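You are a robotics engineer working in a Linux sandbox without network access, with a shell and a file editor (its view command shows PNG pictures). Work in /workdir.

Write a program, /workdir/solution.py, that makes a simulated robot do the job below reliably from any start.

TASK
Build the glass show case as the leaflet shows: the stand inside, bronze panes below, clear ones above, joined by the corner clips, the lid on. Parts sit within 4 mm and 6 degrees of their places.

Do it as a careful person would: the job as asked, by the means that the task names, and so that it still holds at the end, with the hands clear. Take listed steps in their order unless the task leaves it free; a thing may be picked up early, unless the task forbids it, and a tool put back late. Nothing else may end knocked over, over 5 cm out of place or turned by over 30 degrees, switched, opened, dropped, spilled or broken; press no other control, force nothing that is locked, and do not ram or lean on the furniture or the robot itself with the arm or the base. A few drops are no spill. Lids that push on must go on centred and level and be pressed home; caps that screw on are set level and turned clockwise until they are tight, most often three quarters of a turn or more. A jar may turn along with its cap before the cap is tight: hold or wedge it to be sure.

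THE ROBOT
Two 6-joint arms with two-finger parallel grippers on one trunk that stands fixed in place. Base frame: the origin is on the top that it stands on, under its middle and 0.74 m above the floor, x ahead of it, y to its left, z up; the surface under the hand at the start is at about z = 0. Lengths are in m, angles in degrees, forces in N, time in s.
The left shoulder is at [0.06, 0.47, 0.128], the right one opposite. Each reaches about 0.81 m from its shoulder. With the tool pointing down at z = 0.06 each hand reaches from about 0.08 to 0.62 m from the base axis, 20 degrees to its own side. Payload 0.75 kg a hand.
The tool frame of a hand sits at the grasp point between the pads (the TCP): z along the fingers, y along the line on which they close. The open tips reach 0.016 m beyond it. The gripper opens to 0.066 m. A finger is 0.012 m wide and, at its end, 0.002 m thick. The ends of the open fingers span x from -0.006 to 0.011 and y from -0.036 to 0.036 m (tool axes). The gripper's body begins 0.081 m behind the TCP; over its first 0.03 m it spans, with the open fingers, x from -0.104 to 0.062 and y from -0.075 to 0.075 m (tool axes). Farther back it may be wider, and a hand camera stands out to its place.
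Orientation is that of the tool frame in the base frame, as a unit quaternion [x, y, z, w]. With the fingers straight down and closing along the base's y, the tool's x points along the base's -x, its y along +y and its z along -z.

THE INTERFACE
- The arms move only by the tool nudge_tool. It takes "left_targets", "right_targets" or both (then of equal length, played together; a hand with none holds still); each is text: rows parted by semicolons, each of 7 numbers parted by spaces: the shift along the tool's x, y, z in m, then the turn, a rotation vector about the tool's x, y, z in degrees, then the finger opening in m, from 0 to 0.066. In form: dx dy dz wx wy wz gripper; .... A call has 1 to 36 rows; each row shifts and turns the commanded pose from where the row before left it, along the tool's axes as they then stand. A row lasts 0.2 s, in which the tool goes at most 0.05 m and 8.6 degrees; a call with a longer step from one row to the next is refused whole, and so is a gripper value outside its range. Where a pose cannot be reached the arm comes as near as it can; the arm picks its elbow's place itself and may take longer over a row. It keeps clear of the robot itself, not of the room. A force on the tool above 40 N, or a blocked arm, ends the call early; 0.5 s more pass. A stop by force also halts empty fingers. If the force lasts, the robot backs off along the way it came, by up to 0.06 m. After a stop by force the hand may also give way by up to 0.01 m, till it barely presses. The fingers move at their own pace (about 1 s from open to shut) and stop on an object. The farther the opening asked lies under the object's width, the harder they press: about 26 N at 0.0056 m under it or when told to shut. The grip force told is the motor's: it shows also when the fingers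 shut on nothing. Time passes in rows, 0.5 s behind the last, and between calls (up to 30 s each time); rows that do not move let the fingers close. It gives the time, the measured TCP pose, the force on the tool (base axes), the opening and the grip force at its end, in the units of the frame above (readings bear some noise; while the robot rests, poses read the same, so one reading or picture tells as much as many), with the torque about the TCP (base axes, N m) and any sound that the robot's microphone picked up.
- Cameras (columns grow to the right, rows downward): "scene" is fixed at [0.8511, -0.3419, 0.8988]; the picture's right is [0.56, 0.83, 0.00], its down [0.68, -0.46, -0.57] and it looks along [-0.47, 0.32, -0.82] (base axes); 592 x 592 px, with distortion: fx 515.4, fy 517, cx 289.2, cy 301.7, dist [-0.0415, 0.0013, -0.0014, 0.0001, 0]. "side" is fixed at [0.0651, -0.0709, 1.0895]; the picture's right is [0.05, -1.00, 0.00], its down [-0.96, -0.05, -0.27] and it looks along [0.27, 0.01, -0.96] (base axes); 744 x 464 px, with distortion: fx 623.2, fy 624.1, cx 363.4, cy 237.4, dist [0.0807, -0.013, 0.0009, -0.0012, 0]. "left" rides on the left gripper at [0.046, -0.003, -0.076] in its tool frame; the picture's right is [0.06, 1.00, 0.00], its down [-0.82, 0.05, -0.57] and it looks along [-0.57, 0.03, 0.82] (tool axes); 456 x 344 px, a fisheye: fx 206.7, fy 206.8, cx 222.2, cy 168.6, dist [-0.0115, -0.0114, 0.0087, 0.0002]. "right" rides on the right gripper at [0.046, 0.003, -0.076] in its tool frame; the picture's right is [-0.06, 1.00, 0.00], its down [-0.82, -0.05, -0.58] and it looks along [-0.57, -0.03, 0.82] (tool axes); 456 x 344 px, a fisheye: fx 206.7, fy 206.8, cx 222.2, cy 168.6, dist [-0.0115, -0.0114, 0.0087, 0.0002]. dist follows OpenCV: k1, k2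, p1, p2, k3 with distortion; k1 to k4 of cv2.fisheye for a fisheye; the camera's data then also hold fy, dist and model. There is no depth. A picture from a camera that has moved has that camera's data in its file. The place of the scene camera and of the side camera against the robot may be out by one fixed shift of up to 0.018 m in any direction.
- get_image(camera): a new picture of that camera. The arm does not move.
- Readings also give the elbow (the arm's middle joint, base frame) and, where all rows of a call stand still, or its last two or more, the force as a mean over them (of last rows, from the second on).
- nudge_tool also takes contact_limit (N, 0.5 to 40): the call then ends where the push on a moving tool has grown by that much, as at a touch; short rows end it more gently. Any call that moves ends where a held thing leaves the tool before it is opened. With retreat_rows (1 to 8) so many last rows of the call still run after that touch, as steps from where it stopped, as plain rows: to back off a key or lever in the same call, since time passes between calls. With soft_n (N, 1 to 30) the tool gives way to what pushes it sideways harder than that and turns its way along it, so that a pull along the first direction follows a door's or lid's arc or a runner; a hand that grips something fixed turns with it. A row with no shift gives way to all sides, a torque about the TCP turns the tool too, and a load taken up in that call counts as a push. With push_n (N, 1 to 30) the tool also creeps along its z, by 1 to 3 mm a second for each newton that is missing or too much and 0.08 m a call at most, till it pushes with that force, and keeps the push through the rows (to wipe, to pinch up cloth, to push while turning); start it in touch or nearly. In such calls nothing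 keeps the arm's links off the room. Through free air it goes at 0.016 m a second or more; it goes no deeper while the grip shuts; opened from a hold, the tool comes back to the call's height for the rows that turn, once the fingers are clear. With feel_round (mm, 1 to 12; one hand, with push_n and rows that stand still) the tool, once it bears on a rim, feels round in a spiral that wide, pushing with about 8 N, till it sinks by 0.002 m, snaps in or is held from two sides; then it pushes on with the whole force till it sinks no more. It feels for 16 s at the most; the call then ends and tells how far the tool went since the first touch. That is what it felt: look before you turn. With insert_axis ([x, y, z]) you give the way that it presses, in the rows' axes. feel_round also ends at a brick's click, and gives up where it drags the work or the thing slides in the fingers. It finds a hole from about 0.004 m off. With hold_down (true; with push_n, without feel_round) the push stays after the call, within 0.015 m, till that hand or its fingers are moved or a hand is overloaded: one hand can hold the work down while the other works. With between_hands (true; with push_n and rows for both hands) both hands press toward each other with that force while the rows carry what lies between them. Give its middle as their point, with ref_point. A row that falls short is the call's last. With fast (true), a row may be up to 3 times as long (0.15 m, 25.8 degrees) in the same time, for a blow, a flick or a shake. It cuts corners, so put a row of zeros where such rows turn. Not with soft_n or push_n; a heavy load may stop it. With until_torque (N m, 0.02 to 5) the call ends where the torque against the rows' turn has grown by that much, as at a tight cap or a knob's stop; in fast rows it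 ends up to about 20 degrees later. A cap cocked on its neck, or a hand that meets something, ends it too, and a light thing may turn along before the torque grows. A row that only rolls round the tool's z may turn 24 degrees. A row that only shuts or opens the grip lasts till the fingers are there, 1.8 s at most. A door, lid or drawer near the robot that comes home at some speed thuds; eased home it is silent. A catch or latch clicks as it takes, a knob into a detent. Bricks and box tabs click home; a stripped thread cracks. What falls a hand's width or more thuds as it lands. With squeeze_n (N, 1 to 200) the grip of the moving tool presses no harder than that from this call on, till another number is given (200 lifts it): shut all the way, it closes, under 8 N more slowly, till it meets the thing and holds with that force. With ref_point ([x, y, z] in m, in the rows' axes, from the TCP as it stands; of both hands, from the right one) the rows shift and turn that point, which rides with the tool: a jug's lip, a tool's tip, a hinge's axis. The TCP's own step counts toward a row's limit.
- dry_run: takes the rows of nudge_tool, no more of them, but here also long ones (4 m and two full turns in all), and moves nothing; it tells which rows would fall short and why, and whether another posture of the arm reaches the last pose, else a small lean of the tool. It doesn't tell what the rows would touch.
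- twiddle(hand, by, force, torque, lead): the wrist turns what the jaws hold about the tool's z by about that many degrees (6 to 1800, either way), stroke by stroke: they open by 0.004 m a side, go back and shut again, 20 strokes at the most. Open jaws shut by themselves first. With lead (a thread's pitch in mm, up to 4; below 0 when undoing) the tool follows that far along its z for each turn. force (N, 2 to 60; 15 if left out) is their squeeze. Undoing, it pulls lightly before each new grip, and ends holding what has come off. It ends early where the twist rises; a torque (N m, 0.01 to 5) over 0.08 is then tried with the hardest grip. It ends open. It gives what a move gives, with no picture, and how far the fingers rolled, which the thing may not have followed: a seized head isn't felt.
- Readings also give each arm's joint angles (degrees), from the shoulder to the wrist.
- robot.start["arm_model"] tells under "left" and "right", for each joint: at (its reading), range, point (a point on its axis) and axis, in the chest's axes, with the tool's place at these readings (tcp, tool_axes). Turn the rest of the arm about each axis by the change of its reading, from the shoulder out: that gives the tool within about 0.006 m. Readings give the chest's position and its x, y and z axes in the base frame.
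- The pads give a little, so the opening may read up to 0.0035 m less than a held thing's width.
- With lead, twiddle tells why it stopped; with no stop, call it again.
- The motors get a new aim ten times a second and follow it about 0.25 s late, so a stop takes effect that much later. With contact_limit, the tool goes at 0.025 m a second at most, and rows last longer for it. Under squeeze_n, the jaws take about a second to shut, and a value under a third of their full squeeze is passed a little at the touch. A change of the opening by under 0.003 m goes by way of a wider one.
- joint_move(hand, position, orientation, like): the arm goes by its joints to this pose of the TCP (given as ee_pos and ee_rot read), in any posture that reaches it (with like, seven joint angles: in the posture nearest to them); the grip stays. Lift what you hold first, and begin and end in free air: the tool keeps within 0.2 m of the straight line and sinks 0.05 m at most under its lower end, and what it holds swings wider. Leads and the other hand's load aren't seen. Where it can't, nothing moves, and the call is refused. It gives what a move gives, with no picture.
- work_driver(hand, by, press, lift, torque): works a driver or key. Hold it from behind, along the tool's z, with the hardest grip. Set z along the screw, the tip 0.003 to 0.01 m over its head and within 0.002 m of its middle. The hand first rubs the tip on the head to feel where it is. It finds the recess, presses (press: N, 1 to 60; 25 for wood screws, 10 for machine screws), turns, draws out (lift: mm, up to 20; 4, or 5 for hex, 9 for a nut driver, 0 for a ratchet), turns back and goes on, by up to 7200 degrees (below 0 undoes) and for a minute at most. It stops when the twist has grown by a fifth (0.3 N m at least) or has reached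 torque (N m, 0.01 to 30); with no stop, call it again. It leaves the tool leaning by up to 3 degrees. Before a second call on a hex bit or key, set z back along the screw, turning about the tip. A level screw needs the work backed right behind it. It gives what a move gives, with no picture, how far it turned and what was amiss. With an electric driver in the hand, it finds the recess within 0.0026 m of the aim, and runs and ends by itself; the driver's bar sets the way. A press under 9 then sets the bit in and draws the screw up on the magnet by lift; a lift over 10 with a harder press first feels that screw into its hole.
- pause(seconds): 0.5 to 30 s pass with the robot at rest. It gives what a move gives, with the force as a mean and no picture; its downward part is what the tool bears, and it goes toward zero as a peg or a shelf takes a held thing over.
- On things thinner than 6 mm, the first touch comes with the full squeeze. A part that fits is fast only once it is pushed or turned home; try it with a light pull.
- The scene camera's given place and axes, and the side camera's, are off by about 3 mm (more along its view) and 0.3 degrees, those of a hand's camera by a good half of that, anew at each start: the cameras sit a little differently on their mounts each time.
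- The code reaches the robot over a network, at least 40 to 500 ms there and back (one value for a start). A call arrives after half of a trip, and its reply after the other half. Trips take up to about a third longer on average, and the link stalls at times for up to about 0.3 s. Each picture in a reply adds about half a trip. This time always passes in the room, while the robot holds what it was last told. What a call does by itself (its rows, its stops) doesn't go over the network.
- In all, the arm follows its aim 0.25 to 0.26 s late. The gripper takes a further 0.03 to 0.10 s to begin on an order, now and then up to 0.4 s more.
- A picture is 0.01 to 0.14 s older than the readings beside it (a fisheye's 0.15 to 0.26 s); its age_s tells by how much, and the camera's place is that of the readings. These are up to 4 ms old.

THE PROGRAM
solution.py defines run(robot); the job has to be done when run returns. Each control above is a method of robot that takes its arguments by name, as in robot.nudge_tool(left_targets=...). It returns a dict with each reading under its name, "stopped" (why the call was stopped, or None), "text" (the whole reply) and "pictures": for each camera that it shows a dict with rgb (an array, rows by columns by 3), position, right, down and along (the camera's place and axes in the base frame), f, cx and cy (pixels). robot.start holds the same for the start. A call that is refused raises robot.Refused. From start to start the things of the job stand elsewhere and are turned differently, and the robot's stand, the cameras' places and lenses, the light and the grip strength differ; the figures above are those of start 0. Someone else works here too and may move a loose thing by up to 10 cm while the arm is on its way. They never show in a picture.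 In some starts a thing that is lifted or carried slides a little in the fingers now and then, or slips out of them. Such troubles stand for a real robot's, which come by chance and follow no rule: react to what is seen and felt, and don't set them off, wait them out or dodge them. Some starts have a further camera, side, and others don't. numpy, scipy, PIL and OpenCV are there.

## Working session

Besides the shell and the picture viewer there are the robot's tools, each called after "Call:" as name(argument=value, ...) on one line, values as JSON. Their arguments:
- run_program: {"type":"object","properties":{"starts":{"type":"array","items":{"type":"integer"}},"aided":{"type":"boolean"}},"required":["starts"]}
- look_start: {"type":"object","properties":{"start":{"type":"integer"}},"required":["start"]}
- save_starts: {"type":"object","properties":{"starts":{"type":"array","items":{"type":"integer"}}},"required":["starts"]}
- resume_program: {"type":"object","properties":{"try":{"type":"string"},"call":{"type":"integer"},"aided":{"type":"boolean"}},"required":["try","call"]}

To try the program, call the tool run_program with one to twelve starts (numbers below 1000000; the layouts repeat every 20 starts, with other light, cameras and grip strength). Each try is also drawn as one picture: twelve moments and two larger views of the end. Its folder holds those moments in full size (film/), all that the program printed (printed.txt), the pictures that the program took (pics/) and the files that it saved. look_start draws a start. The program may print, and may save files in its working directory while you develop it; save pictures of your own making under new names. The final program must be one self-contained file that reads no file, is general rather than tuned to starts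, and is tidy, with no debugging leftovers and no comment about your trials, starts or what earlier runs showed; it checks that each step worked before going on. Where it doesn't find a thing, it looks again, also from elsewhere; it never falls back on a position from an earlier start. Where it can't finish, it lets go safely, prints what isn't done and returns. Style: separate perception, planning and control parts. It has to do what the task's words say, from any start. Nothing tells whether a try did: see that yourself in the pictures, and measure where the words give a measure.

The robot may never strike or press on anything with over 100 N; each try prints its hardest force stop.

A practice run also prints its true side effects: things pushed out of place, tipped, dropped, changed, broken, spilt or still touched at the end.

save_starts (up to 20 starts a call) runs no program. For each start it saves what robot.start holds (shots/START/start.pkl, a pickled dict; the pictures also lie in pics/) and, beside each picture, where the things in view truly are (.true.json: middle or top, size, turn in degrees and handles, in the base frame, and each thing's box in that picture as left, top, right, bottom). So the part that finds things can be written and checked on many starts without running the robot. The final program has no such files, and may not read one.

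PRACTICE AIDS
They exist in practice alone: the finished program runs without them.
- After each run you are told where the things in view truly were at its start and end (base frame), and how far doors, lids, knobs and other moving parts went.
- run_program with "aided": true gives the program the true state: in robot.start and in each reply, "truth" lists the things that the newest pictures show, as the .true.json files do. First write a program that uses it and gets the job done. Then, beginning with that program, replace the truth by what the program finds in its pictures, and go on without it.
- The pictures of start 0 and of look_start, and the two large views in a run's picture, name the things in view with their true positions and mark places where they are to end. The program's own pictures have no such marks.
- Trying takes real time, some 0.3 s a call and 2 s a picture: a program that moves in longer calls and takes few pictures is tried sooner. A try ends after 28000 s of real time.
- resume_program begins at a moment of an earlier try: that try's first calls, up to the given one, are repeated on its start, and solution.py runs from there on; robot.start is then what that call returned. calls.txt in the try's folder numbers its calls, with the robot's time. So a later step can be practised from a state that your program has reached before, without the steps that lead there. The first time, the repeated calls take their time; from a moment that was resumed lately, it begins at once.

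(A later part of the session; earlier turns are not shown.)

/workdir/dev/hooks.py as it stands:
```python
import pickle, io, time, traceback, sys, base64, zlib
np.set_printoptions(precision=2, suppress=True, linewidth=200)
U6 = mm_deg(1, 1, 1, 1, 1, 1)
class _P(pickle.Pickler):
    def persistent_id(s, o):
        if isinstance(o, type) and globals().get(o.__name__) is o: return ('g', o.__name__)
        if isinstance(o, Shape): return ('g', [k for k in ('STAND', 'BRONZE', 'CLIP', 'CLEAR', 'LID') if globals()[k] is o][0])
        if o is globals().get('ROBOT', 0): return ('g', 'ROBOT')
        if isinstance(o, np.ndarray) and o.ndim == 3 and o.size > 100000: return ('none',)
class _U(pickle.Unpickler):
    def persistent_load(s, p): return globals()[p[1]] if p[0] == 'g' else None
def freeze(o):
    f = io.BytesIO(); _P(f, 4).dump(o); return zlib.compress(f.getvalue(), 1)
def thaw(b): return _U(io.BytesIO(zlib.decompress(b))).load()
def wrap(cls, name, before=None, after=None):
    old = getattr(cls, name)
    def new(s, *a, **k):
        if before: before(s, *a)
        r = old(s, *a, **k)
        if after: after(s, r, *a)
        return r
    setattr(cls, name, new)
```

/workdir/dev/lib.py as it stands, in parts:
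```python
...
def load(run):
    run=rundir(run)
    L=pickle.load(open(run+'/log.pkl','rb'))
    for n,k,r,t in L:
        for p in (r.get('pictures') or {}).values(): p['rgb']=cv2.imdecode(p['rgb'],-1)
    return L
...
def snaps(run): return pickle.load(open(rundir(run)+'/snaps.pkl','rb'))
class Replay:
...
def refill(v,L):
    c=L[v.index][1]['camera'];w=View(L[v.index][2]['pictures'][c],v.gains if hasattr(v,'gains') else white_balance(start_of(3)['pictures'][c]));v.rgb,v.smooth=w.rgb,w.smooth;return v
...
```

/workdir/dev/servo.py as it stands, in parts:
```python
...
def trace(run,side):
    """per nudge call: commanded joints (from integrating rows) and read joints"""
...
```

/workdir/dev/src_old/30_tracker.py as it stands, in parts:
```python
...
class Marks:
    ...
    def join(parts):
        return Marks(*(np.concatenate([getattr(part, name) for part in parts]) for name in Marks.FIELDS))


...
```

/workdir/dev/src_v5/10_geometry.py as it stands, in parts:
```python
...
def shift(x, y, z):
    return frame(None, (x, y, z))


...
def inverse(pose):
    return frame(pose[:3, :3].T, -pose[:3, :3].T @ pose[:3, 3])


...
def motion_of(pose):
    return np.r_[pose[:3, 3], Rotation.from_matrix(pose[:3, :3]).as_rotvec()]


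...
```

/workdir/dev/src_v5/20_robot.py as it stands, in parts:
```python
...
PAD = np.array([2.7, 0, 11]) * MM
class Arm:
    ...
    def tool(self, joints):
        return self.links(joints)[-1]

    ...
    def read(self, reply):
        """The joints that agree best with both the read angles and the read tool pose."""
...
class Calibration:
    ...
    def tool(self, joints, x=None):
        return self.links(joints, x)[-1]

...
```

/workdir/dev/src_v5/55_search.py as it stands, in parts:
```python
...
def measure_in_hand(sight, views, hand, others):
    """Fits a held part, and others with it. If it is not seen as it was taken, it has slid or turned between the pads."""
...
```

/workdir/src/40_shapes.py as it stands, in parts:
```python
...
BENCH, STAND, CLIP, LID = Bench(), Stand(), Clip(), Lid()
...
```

View /workdir/v/a.png

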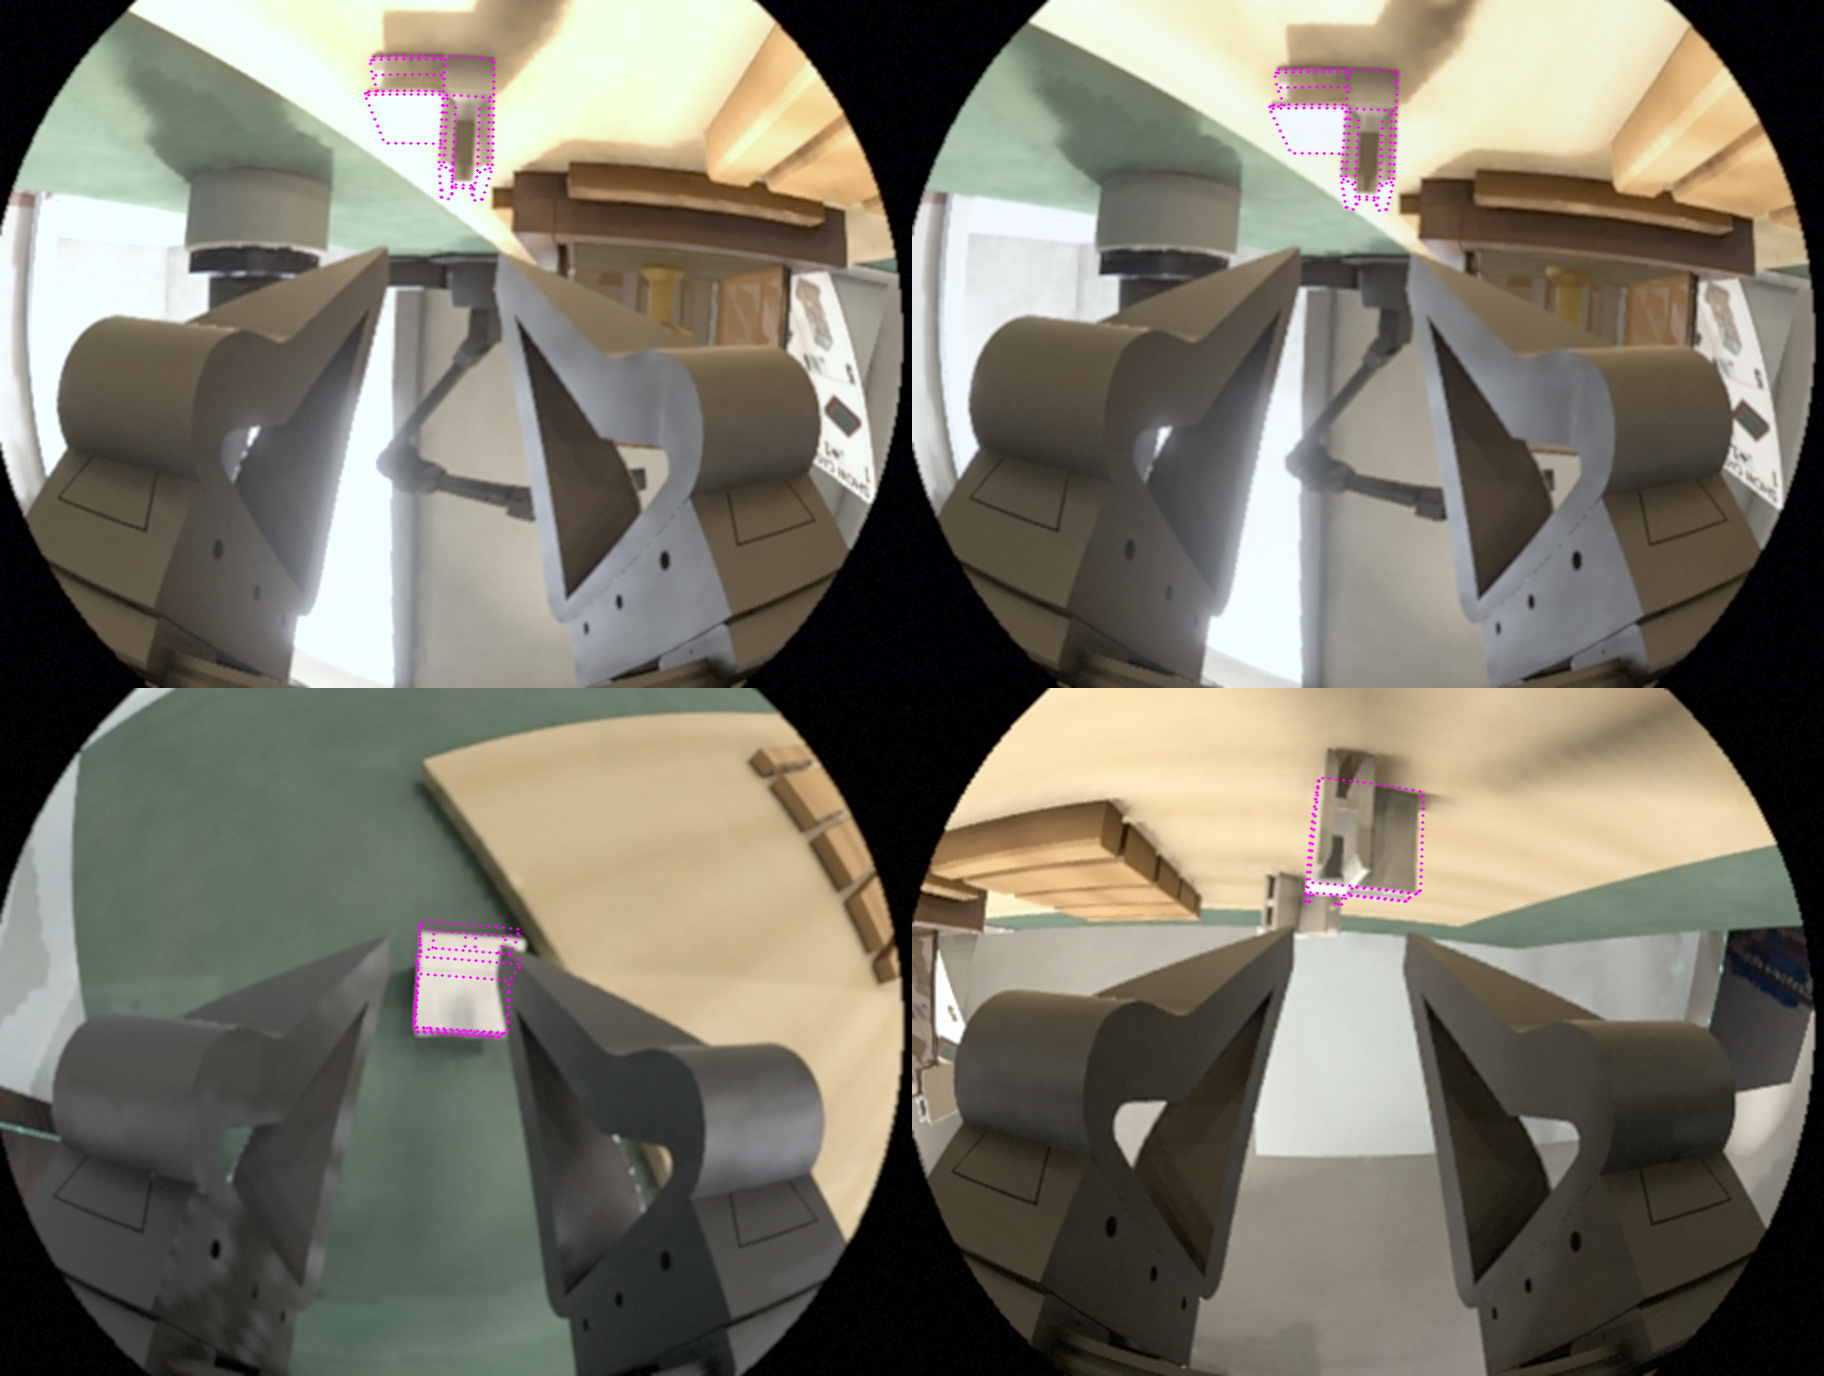

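```bash
cd /workdir; cat > dev/inhand.py <<'EOF'
# in-hand measure after each lift
exec(open('dev/lib.py').read())
for d in sorted(glob.glob('runs/'+sys.argv[1])):
    L=load(d);tr=open(d+'/trace.txt').read().split('\n');F=[int(l.split()[0]) for l in tr if 'FETCH' in l];o=[];done=set()
    for tag,i,b in snaps(d):
        if tag!='measure': continue
        f=max([k for k in F if k<i],default=None)
        if f is None or f in done or i>f+12: continue
        ROBOT=Replay(L,i);S,views,guesses,*rest=thaw(b);p=next(iter(guesses))
        if p.holder is None or len(views)!=1: continue
        done.add(f);h=p.holder;refill(views[0],L);r=measure_in_hand(S,views,h,{})[p];hold=inverse(h.tool())@r.pose
        e=motion_of(shift(*-PAD)@hold@h.grip.tool@shift(*PAD))/U6
        o.append('%s%s %.2f/%d [%.0f %.0f %.0f°]'%(p.shape.name[:3],'R' if h.grip.width>.03 and p.shape is CLIP else '',r.support,r.count,e[0],e[2],e[4])+('@%d'%i if r.support<.3 or abs(e[[0,2]]).max()>3.5 else ''))
    print(d[-3:],' '.join(o),flush=True)
EOF
(python3 dev/inhand.py '018_start30[0-5]' >/tmp/a.txt 2>&1 & python3 dev/inhand.py '018_start3[01][689]' > /tmp/b.txt 2>&1;python3 dev/inhand.py '018_start31[02]' >> /tmp/b.txt 2>&1; wait); cat /tmp/a.txt /tmp/b.txt
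```

```text
300 sta 0.59/156 [1 -1 -2°] sta 0.51/189 [-1 -0 -1°] bro 0.50/63 [1 -0 -1°] bro 0.82/72 [-1 -1 1°] bro 0.58/82 [2 -2 2°] bro 0.76/74 [1 -3 2°] cli 0.56/75 [-1 2 2°] cli 0.55/78 [-1 -1 1°] cli 0.62/90 [-0 0 1°] cli 0.64/111 [1 -1 1°] cle 0.71/102 [2 -3 3°] cle 0.81/84 [1 -1 -0°] cle 0.74/90 [0 -2 2°] cle 0.83/68 [-0 0 0°] lid 0.57/162 [0 0 0°]
301 sta 0.50/173 [1 1 0°] bro 0.49/52 [-1 -1 -2°] bro 0.72/90 [-2 1 -0°] bro 0.75/90 [1 -2 -0°] bro 0.74/91 [-0 -0 -0°] cli 0.60/87 [-0 -1 1°] cli 0.44/85 [-0 1 1°] cli 0.51/106 [-2 -0 -0°] cliR 0.61/121 [1 -1 -2°] cli 0.56/143 [-0 2 -1°] cle 0.81/78 [1 -1 -1°] cle 0.85/87 [-0 -2 2°] cle 0.73/73 [-0 -2 2°] cle 0.84/86 [-0 -2 4°] lid 0.65/145 [1 -1 -0°]
302 sta 0.65/107 [-0 -0 -4°] bro 0.39/79 [1 -1 -1°] bro 0.51/60 [0 1 -1°] bro 0.77/88 [1 -1 -1°] bro 0.52/93 [1 -1 1°] cli 0.54/153 [-0 -1 -0°] cli 0.56/86 [0 -1 0°] cli 0.54/100 [0 -1 0°] cliR 0.59/115 [-1 1 2°] cle 0.74/99 [1 -4 2°]@313 cle 0.80/79 [3 -1 -1°] cle 0.79/87 [-0 -5 3°]@374 cle 0.90/67 [1 -1 2°] lid 0.69/158 [-1 1 0°]
303 sta 0.63/152 [1 -1 1°] bro 0.68/81 [-1 -2 -0°] bro 0.86/90 [-1 0 -1°] bro 0.50/100 [1 -1 -0°] bro 0.70/87 [-0 0 -1°] cli 0.50/165 [-0 1 0°] cli 0.67/87 [1 -1 1°] cli 0.50/106 [0 0 -1°] cli 0.59/142 [-1 3 -1°] cle 0.86/82 [1 -1 -0°] cle 0.87/94 [-0 -3 3°] cle 0.83/102 [1 -3 2°] cle 0.89/95 [-2 -3 3°] lid 0.76/143 [1 -1 -0°]
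304 sta 0.68/148 [-1 -1 -1°] bro 0.64/48 [-0 -1 -2°] bro 0.89/76 [-1 -2 -0°] bro 0.83/86 [-1 -5 0°]@130 bro 0.68/68 [-2 -1 2°] cli 0.59/166 [-1 -0 1°] cli 0.60/86 [0 -0 1°]
305 sta 0.67/151 [-1 -1 0°] bro 0.53/46 [-0 -1 0°] bro 0.84/89 [-0 -3 3°] bro 0.51/100 [1 -2 1°] bro 0.77/87 [-0 -0 1°] cli 0.51/78 [-0 -1 0°] cli 0.57/74 [-1 -1 1°] cli 0.61/151 [0 -0 1°] cli 0.47/97 [-3 2 -2°] cli 0.58/150 [-1 1 -1°] cli 0.66/140 [-1 1 -1°]
306 sta 0.62/120 [-3 -2 5°] bro 0.50/81 [1 -1 -1°] bro 0.92/95 [-0 -1 -1°] bro 0.53/104 [-1 -3 2°] bro 0.68/97 [-0 -1 2°] cli 0.62/85 [-2 -1 1°] cli 0.61/92 [-2 -0 1°] cli 0.58/164 [-0 -1 0°] cli 0.55/178 [1 -1 0°] cli 0.55/147 [-0 2 -1°] cle 0.78/82 [-0 -2 1°] cle 0.83/55 [0 -3 -0°] cle 0.70/57 [1 -1 1°] cle 0.77/43 [-1 -1 -0°] lid 0.63/161 [1 -1 1°]
308 sta 0.60/145 [-1 0 -3°] bro 0.61/77 [3 -1 2°] bro 0.88/90 [-0 1 -0°] bro 0.43/102 [-0 -2 0°] bro 0.41/46 [2 4 -44°]@162 bro 0.74/84 [2 1 -1°] cli 0.32/103 [-0 -3 1°] cli 0.46/109 [-1 -1 2°] cli 0.41/141 [-0 5 10°]@375 cliR 0.70/118 [6 -0 2°]@425
309 sta 0.63/149 [0 -1 0°] bro 0.53/84 [-2 -3 -1°] bro 0.73/47 [-1 -2 -0°] bro 0.47/53 [1 -1 -0°] bro 0.71/57 [-1 -0 2°] cli 0.54/91 [2 -2 1°] cli 0.63/72 [-1 -1 -0°] cli 0.54/163 [-0 -0 1°] cli 0.58/108 [1 -1 0°] cli 0.50/143 [0 1 -1°] cle 0.77/78 [1 -1 0°] cle 0.78/89 [1 -1 5°] cle 0.76/98 [-0 -2 5°] cle 0.79/92 [1 -3 5°] lid 0.59/145 [1 -0 0°]
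319 sta 0.64/139 [0 0 -1°] bro 0.61/57 [0 -0 -2°] bro 0.91/76 [-2 -1 0°] bro 0.50/87 [2 -2 -0°] bro 0.83/69 [-1 -1 1°] cli 0.61/77 [-1 3 2°] cli 0.57/87 [1 1 1°] cli 0.40/96 [-1 2 -1°] cli 0.66/147 [0 -0 -1°] cle 0.80/79 [-0 -1 -1°] cle 0.84/91 [1 -3 3°] cle 0.81/97 [1 -2 4°] cle 0.84/68 [1 -0 3°] lid 0.78/148 [2 -1 0°]
310 sta 0.61/148 [-1 -2 -0°] bro 0.58/81 [-2 -1 -0°] bro 0.56/53 [1 0 1°] bro 0.67/55 [0 -1 2°] bro 0.44/55 [-0 -2 2°] cli 0.57/97 [-1 -2 1°] cli 0.40/142 [1 1 -1°] cli 0.44/94 [-1 0 -0°] cli 0.52/125 [0 -2 -0°] cli 0.43/142 [-1 1 -0°] cle 0.73/61 [2 -3 2°] cle 0.88/91 [0 -1 2°] cle 0.82/100 [-0 -4 4°]@417 cle 0.81/86 [-1 0 4°] lid 0.73/138 [-1 0 -0°]
312 sta 0.65/120 [-1 1 -2°] bro 0.39/79 [1 -0 -1°] bro 0.55/76 [2 0 1°] bro 0.73/99 [0 -3 -2°] bro 0.49/96 [0 -0 1°] cli 0.55/157 [-1 3 1°] cli 0.51/82 [-1 2 1°] cli 0.58/102 [-1 -1 1°] cli 0.44/154 [-1 -2 -1°] cle 0.80/104 [1 -6 2°]@283 cle 0.86/84 [-2 -3 -2°] cle 0.80/90 [1 -5 3°]@339 cle 0.93/66 [-1 -1 0°] lid 0.53/160 [1 -0 -0°]
```

```bash
cd /workdir; python3 - <<'EOF'
import glob,collections,numpy as np
np.set_printoptions(precision=1,suppress=True,linewidth=200)
D=collections.defaultdict(list);S=collections.defaultdict(list);B=collections.defaultdict(list)
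for d in sorted(glob.glob('runs/018*')):
    ls=open(d+'/trace.txt').read().split('\n')
    for k,l in enumerate(ls):
        w=l.split()
        if 'CHECKED' in l:
            n=w[2];D[n].append(list(map(float,w[-6:])));m=ls[k-1].split();S[n].append((float(m[m.index('sup')+1]),int(m[m.index('n')+1])))
        if 'survey keys' in l:
            j=k-2;ms=[]
            while 'meas' in ls[j] and ls[j].split()[0]==w[0]: ms.append(ls[j].split());j-=1
            for m in ms[:-1]:
                if 'pane' in m or 'clip' in m: B[m[2]].append((float(m[m.index('sup')+1]),int(m[m.index('n')+1])))
for n,v in D.items():
    v=np.array(v);print(n,len(v),'rms',np.sqrt((v**2).mean(0)),'max',abs(v).max(0),'sup',sorted(S[n])[:5])
for n,v in B.items(): print('bearer',n,len(v),sorted(v)[:14])
EOF
```

```text
stand 12 rms [0.6 0.5 0.8 0.8 0.8 0.2] max [1.1 0.8 1.5 1.3 1.2 0.4] sup [(0.51, 180), (0.55, 188), (0.57, 219), (0.57, 257), (0.58, 185)]
bronze 48 rms [0.6 1.  0.5 0.5 0.5 0.6] max [1.4 3.7 1.7 2.3 1.9 1.5] sup [(0.44, 90), (0.46, 89), (0.48, 85), (0.48, 86), (0.49, 83)]
clip 43 rms [0.4 0.4 0.4 0.9 0.8 0.8] max [0.9 1.4 1.  1.9 1.6 1.7] sup [(0.4, 154), (0.5, 149), (0.51, 142), (0.51, 142), (0.52, 149)]
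clear 36 rms [1.4 1.4 0.9 0.7 0.6 0.3] max [4.3 3.2 2.7 1.8 1.5 0.6] sup [(0.48, 133), (0.49, 131), (0.52, 121), (0.53, 112), (0.54, 103)]
lid 9 rms [0.7 1.  1.  0.1 0.3 0.4] max [1.2 1.8 1.3 0.2 0.5 0.8] sup [(0.56, 331), (0.62, 331), (0.64, 346), (0.66, 322), (0.67, 291)]
bearer bronze 376 [(0.31, 56), (0.32, 41), (0.34, 38), (0.34, 54), (0.38, 68), (0.4, 44), (0.4, 51), (0.41, 54), (0.42, 86), (0.44, 66), (0.44, 72), (0.45, 45), (0.45, 47), (0.45, 57)]
bearer clip 488 [(0.05, 68), (0.06, 145), (0.07, 74), (0.08, 122), (0.1, 45), (0.1, 47), (0.1, 88), (0.11, 132), (0.11, 134), (0.12, 47), (0.12, 153), (0.13, 38), (0.13, 46), (0.13, 50)]
bearer clear 132 [(0.0, 8), (0.03, 8), (0.06, 7), (0.08, 7), (0.1, 7), (0.13, 12), (0.14, 12), (0.17, 13), (0.18, 10), (0.19, 7), (0.21, 7), (0.22, 10), (0.24, 7), (0.27, 10)]
```

```bash
cd /workdir; grep -H "meas clip sup 0.\(0\|1[0-2]\) *\|meas clip sup 0.0" runs/018*/trace.txt | sed 's/runs.018_start//;s/.trace.txt//' | awk '{print $1,$5,$7}' | tr '\n' ';' | cut -c1-1500
```

```text
302:22 0.03 140;302:22 0.04 168;302:22 0.01 134;302:22 0.01 138;302:22 0.03 98;302:22 0.03 116;303:22 0.08 13;303:22 0.12 8;304:22 0.12 51;304:22 0.11 67;304:22 0.09 76;304:22 0.09 78;304:22 0.09 82;304:22 0.12 51;304:22 0.11 67;304:22 0.09 76;304:22 0.09 78;304:22 0.09 82;304:22 0.12 162;304:22 0.09 19;304:196 0.01 12;304:196 0.12 29;304:202 0.04 24;304:202 0.08 31;304:208 0.05 12;304:208 0.03 12;304:208 0.06 21;304:208 0.06 15;304:208 0.05 16;304:208 0.08 28;304:208 0.05 18;304:208 0.06 28;304:214 0.00 0;304:214 0.00 0;304:214 0.00 0;304:220 0.04 39;304:220 0.01 25;304:220 0.02 26;304:220 0.01 30;304:220 0.02 31;304:220 0.01 28;304:220 0.09 22;304:220 0.07 25;304:220 0.12 23;304:220 0.08 25;304:220 0.08 23;304:220 0.12 24;304:220 0.09 20;304:220 0.06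 16;304:220 0.00 0;304:220 0.00 0;304:220 0.00 0;304:220 0.00 0;304:226 0.09 106;304:242 0.09 14;304:242 0.07 12;304:242 0.11 15;304:242 0.10 10;304:242 0.11 13;304:242 0.00 0;304:242 0.00 0;304:242 0.00 0;304:242 0.02 2;304:248 0.11 39;304:248 0.08 37;304:248 0.10 39;304:248 0.05 38;304:248 0.06 38;304:248 0.01 14;304:248 0.01 18;304:248 0.01 21;304:248 0.01 23;304:248 0.03 22;304:248 0.00 19;304:248 0.01 14;304:248 0.00 18;304:248 0.01 21;304:248 0.01 23;304:248 0.03 22;304:248 0.00 19;304:248 0.11 22;304:248 0.05 26;304:248 0.01 22;304:248 0.11 19;304:248 0.00 0;304:248 0.01 9;304:254 0.00 0;304:254 0.00 0;304:254 0.00 0;304:254 0.00 0;304:260 0.07 9;304:260 0.05 9;304:260 0.06 7;304:260 0.09 15;304:260 0.04 16;304:260 0.07 1
```

```bash
cd /workdir; python3 - <<'EOF'
import glob
for d in sorted(glob.glob('runs/018*')):
    ls=open(d+'/trace.txt').read().split('\n');o=[]
    for k,l in enumerate(ls):
        w=l.split()
        if 'survey keys' in l:
            j=k-2;ms=[]
            while 'meas' in ls[j] and ls[j].split()[0]==w[0]: ms.append(ls[j].split());j-=1
            for m in ms[:-1]:
                if 'clip' in m and float(m[4])<.15 and float(m[6])>40: o.append('%s:%s/%s'%(w[0],m[4],m[6]))
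    print(d[-3:],*o)
EOF
```

```text
300
301
302 427:0.13/50
303
304
305 390:0.14/133 390:0.14/119 390:0.12/153 390:0.05/68 390:0.13/119 396:0.06/145 396:0.11/134 396:0.14/133 396:0.08/122 396:0.07/74 396:0.11/132 396:0.10/88
306 524:0.10/47 529:0.10/45 535:0.13/46 538:0.12/47
308
309
310
312
319
```

```bash
cd /workdir; python3 dev/meas.py 18:306 524 529; cp v/a.png v/b.png; python3 dev/meas.py 18:305 390 | cut -c1-200; python3 -c "
import cv2,numpy as np
a=cv2.imread('v/b.png')[:688];b=cv2.imread('v/a.png')[:688];cv2.imwrite('v/a.png',np.vstack([a,b]))"
```

```text
524 clear pane 0.52/146 err [0.1 0.2 1.2] tilt 5.6/5 | clip 0.30/155 err [-0.3 -0.   0.1] tilt 0.3/0 | clip 0.17/108 err [ 0.2 -0.4  1. ] tilt 0.0/0
529 clear pane 0.54/146 err [-0.2 -0.3  0.7] tilt 4.5/4 | clip 0.29/157 err [-0.3 -0.7  0.2] tilt 0.5/0 | clip 0.19/112 err [ 0.3 -0.8  0.9] tilt 0.0/0
390 clip 0.38/149 err [ 0.7 -1.4 -0.1] tilt 2.7/1 | bronze pane 0.76/56 err [ 0.  -0.  -0.2] tilt 0.0/0 | bronze pane 0.66/74 err [-0.2 -0.  -0.3] tilt 0.1/0
390 clip 0.37/148 err [ 0.7 -1.4 -0.2] tilt 2.7/1
390 clip 0.37/148 err [ 0.7 -1.6 -0.2] tilt 3.6/1
390 clip 0.33/155 err [ 0.7 -0.3  0.9] tilt 3.5/1
390 clip 0.33/140 err [ 0.8 -0.5 -0. ] tilt 10.0/1
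390 clip 0.22/160 err [ 0.6 -0.7 -2.8] tilt 14.2/1
390 clip 0.22/127 err [ 0.6 -1.6  2.7] tilt 24.8/1
390 clip 0.16/163 err [ 0.2  0.7 -2.2] tilt 27.2/1
390 clip 0.21/102 err [ 0.4 -1.5  7.4] tilt 43.5/1
390 clip 0.16/201 err [ 0.2  5.  -9.2] tilt 46.4/1
390 clip 0.36/145 err [ 0.7 -1.6 -0.3] tilt 2.8/1
390 clip 0.32/146 err [ 0.8  0.1 -0.5] tilt 6.3/1
390 clip 0.28/150 err [ 0.8  0.  -2.2] tilt 3.3/1
390 clip 0.34/133 err [ 0.9 -1.4 -0.5] tilt 10.9/1
390 clip 0.23/160 err [ 0.6 -0.1 -5.9] tilt 14.6/1
390 clip 0.30/113 err [ 0.7 -3.2 -1.7] tilt 25.3/1
390 clip 0.19/175 err [ 0.6  1.4 -9.2] tilt 27.4/1
390 clip 0.23/123 err [0.6 1.3 1.3] tilt 41.7/1
390 clip 0.19/170 err [  0.2   2.8 -12.3] tilt 39.9/1
```

View /workdir/v/a.png

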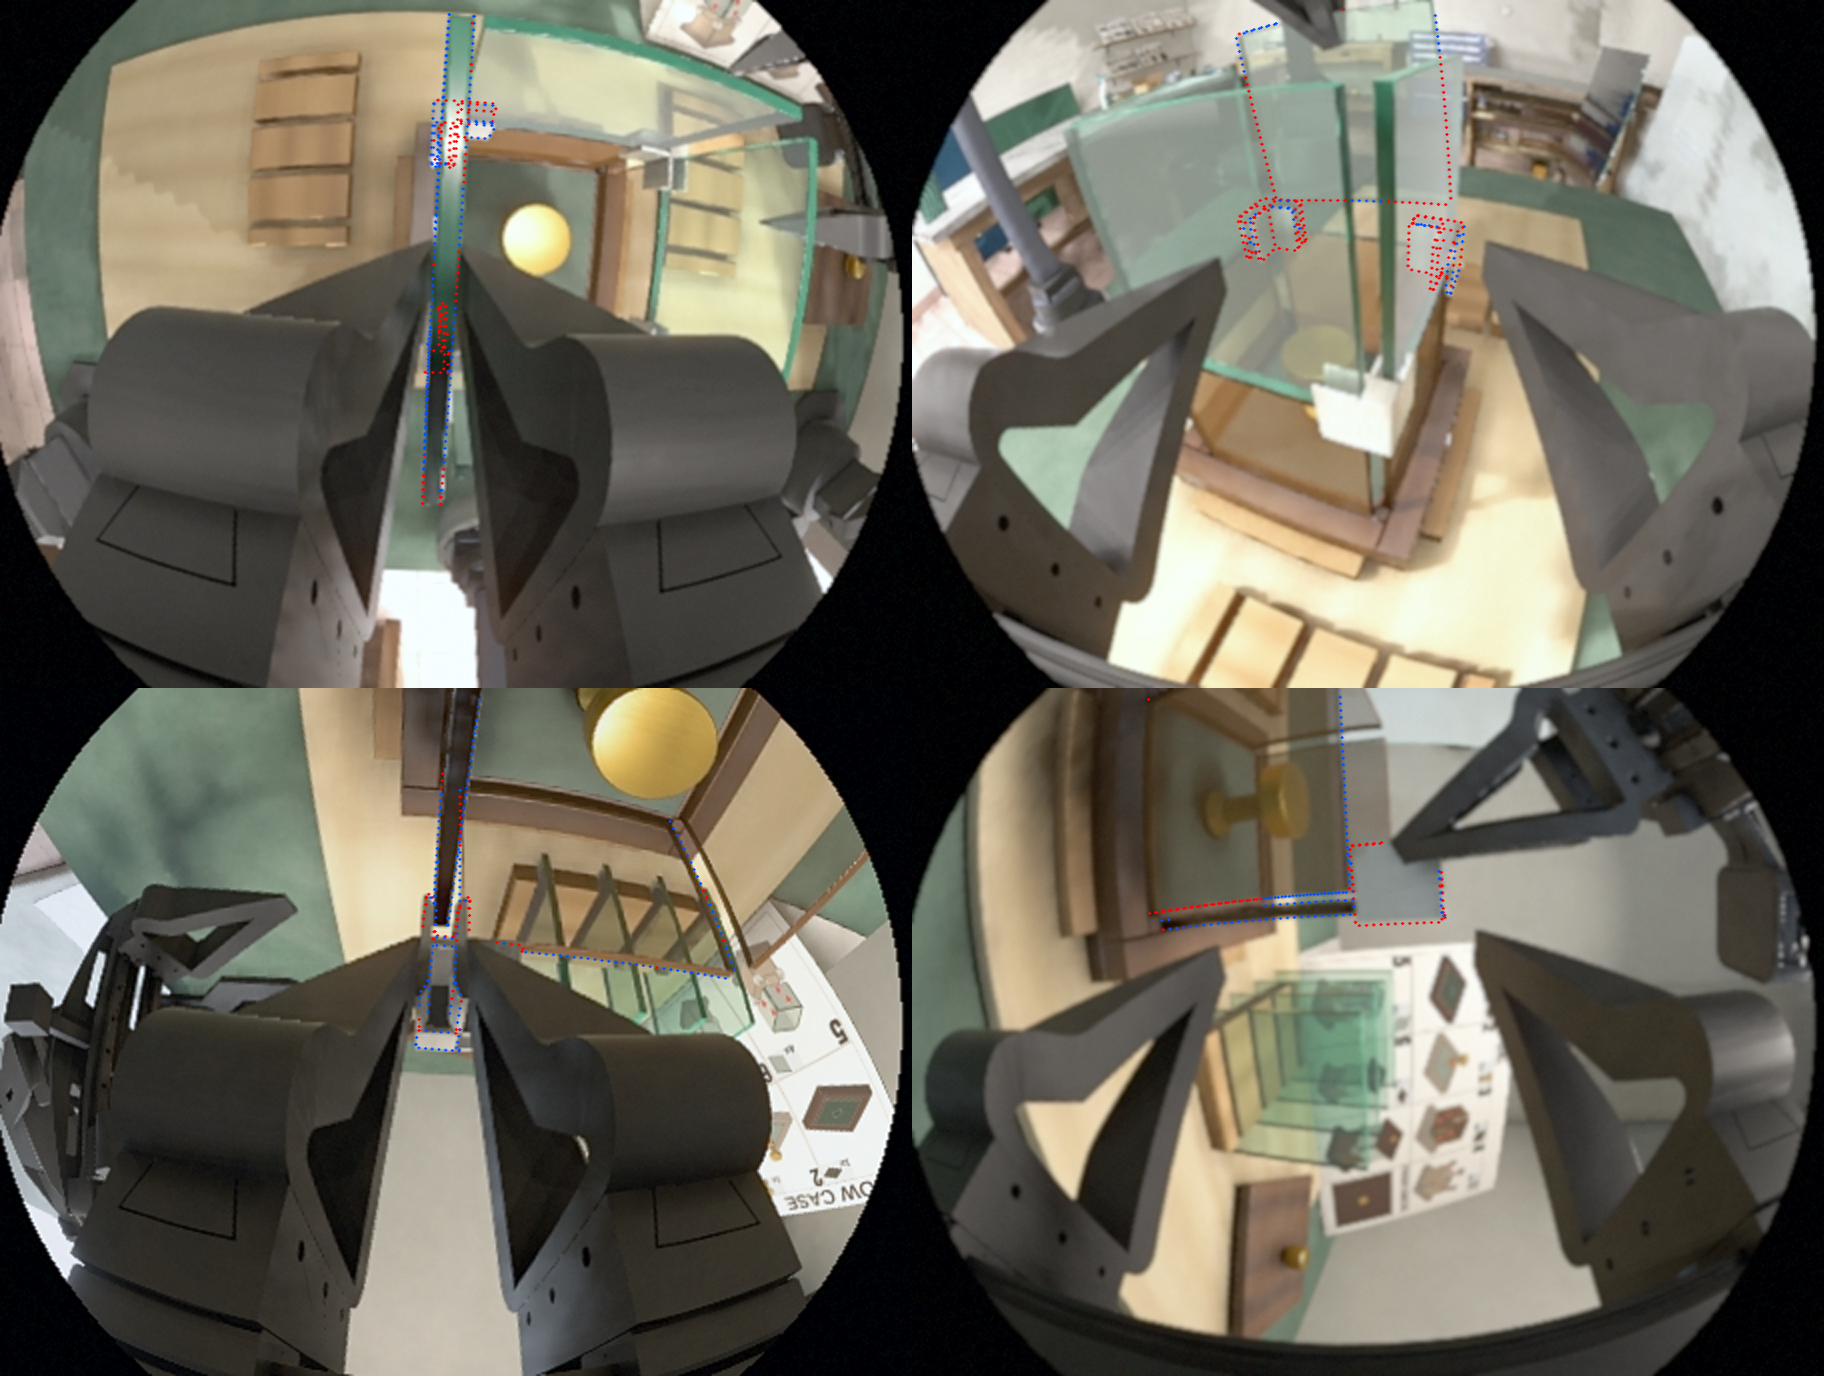

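```bash
cd /workdir; for s in 302 308 312; do grep -v "judged\|meas " runs/018_start$s/trace.txt | grep -B7 -A3 "no free way" | cut -c1-130 | head -24; echo; done; python3 - <<'EOF'
import glob,numpy as np
v=[]
for d in sorted(glob.glob('runs/018*')):
    for l in open(d+'/trace.txt'):
        w=l.split()
        if 'moved' in l and 'contact' not in l: v.append((round(np.linalg.norm(list(map(float,w[5:8]))),1),d[-3:],w[0]))
print(sorted(v)[::-1][:25],len(v))
EOF
```

```text
71    moved l 9 off -0.3 -1.3 -3.4 0.0 0.3 -0.2 
73    moved l 6 off 1.0 -0.1 -0.4 -0.3 -0.1 -0.0 
75    moved l 5 off 1.9 0.0 -0.9 -0.0 -0.2 -0.2 
76    hold 0.9 -0.3 -0.8 -0.0 -1.0 -0.1
76 DELIVER left to -0.0 -61.0 27.3 final cost 0.7 lean 30
76 insert
77    moved r 34 off 1.4 2.2 1.8 -0.2 -0.1 0.3 
77 TROUBLE there is no free way for the left arm
77 recover
77 DELIVER left to -61.0 0.0 27.3 final cost 0.2 lean 31
77 insert

370    moved l 16 off 2.1 0.5 -2.5 0.1 -0.0 -0.1 
372    moved l 6 off 0.4 -0.2 -0.5 0.2 -0.3 -0.2 
374    moved l 5 off 0.2 -1.2 -1.5 -0.2 0.2 -0.4 
375    hold -0.1 -0.4 4.1 1.2 10.6 -1.0
375 DELIVER left to 61.0 -61.0 138.0 final cost 0.8 lean 30
375 insert
377    moved r 48 off -1.6 -1.2 -0.4 0.0 0.3 -0.0 
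377 TROUBLE there is no free way for the left arm
377 recover
377 DELIVER left to 70.4 312.7 30.5 regrip cost 1.2 lean 19
378    moved l 28 off 2.9 1.2 -0.9 0.6 -0.3 -0.2 

66    moved l 9 off 2.2 -1.8 0.3 0.0 -0.4 0.0 
68    moved l 7 off 1.5 0.2 0.7 -0.2 -0.1 0.0 
70    moved l 5 off 0.7 1.7 -1.7 0.4 -0.0 0.1 
71    hold 0.8 -0.2 -0.3 0.1 -0.9 -0.2
71 DELIVER left to -0.0 -61.0 27.3 final cost 0.7 lean 30
71 insert
72    moved r 33 off 1.4 1.5 0.9 0.0 -0.3 0.2 
72 TROUBLE there is no free way for the left arm
72 recover
72 DELIVER left to -61.0 0.0 27.3 final cost 0.2 lean 31
72 insert

[(np.float64(16.0), '301', '176'), (np.float64(15.6), '308', '174'), (np.float64(14.4), '308', '166'), (np.float64(13.6), '301', '246'), (np.float64(13.3), '301', '248'), (np.float64(13.2), '301', '247'), (np.float64(13.1), '308', '431'), (np.float64(11.4), '304', '69'), (np.float64(10.5), '305', '471'), (np.float64(10.4), '308', '433'), (np.float64(9.7), '308', '283'), (np.float64(9.3), '319', '395'), (np.float64(9.2), '308', '178'), (np.float64(8.6), '308', '168'), (np.float64(8.4), '308', '315'), (np.float64(8.4), '308', '170'), (np.float64(8.2), '305', '372'), (np.float64(8.0), '308', '176'), (np.float64(8.0), '301', '281'), (np.float64(7.9), '308', '342'), (np.float64(7.9), '308', '332'), (np.float64(7.8), '305', '403'), (np.float64(7.6), '303', '428'), (np.float64(7.6), '301', '334'), (np.float64(7.4), '310', '316')] 1911
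```

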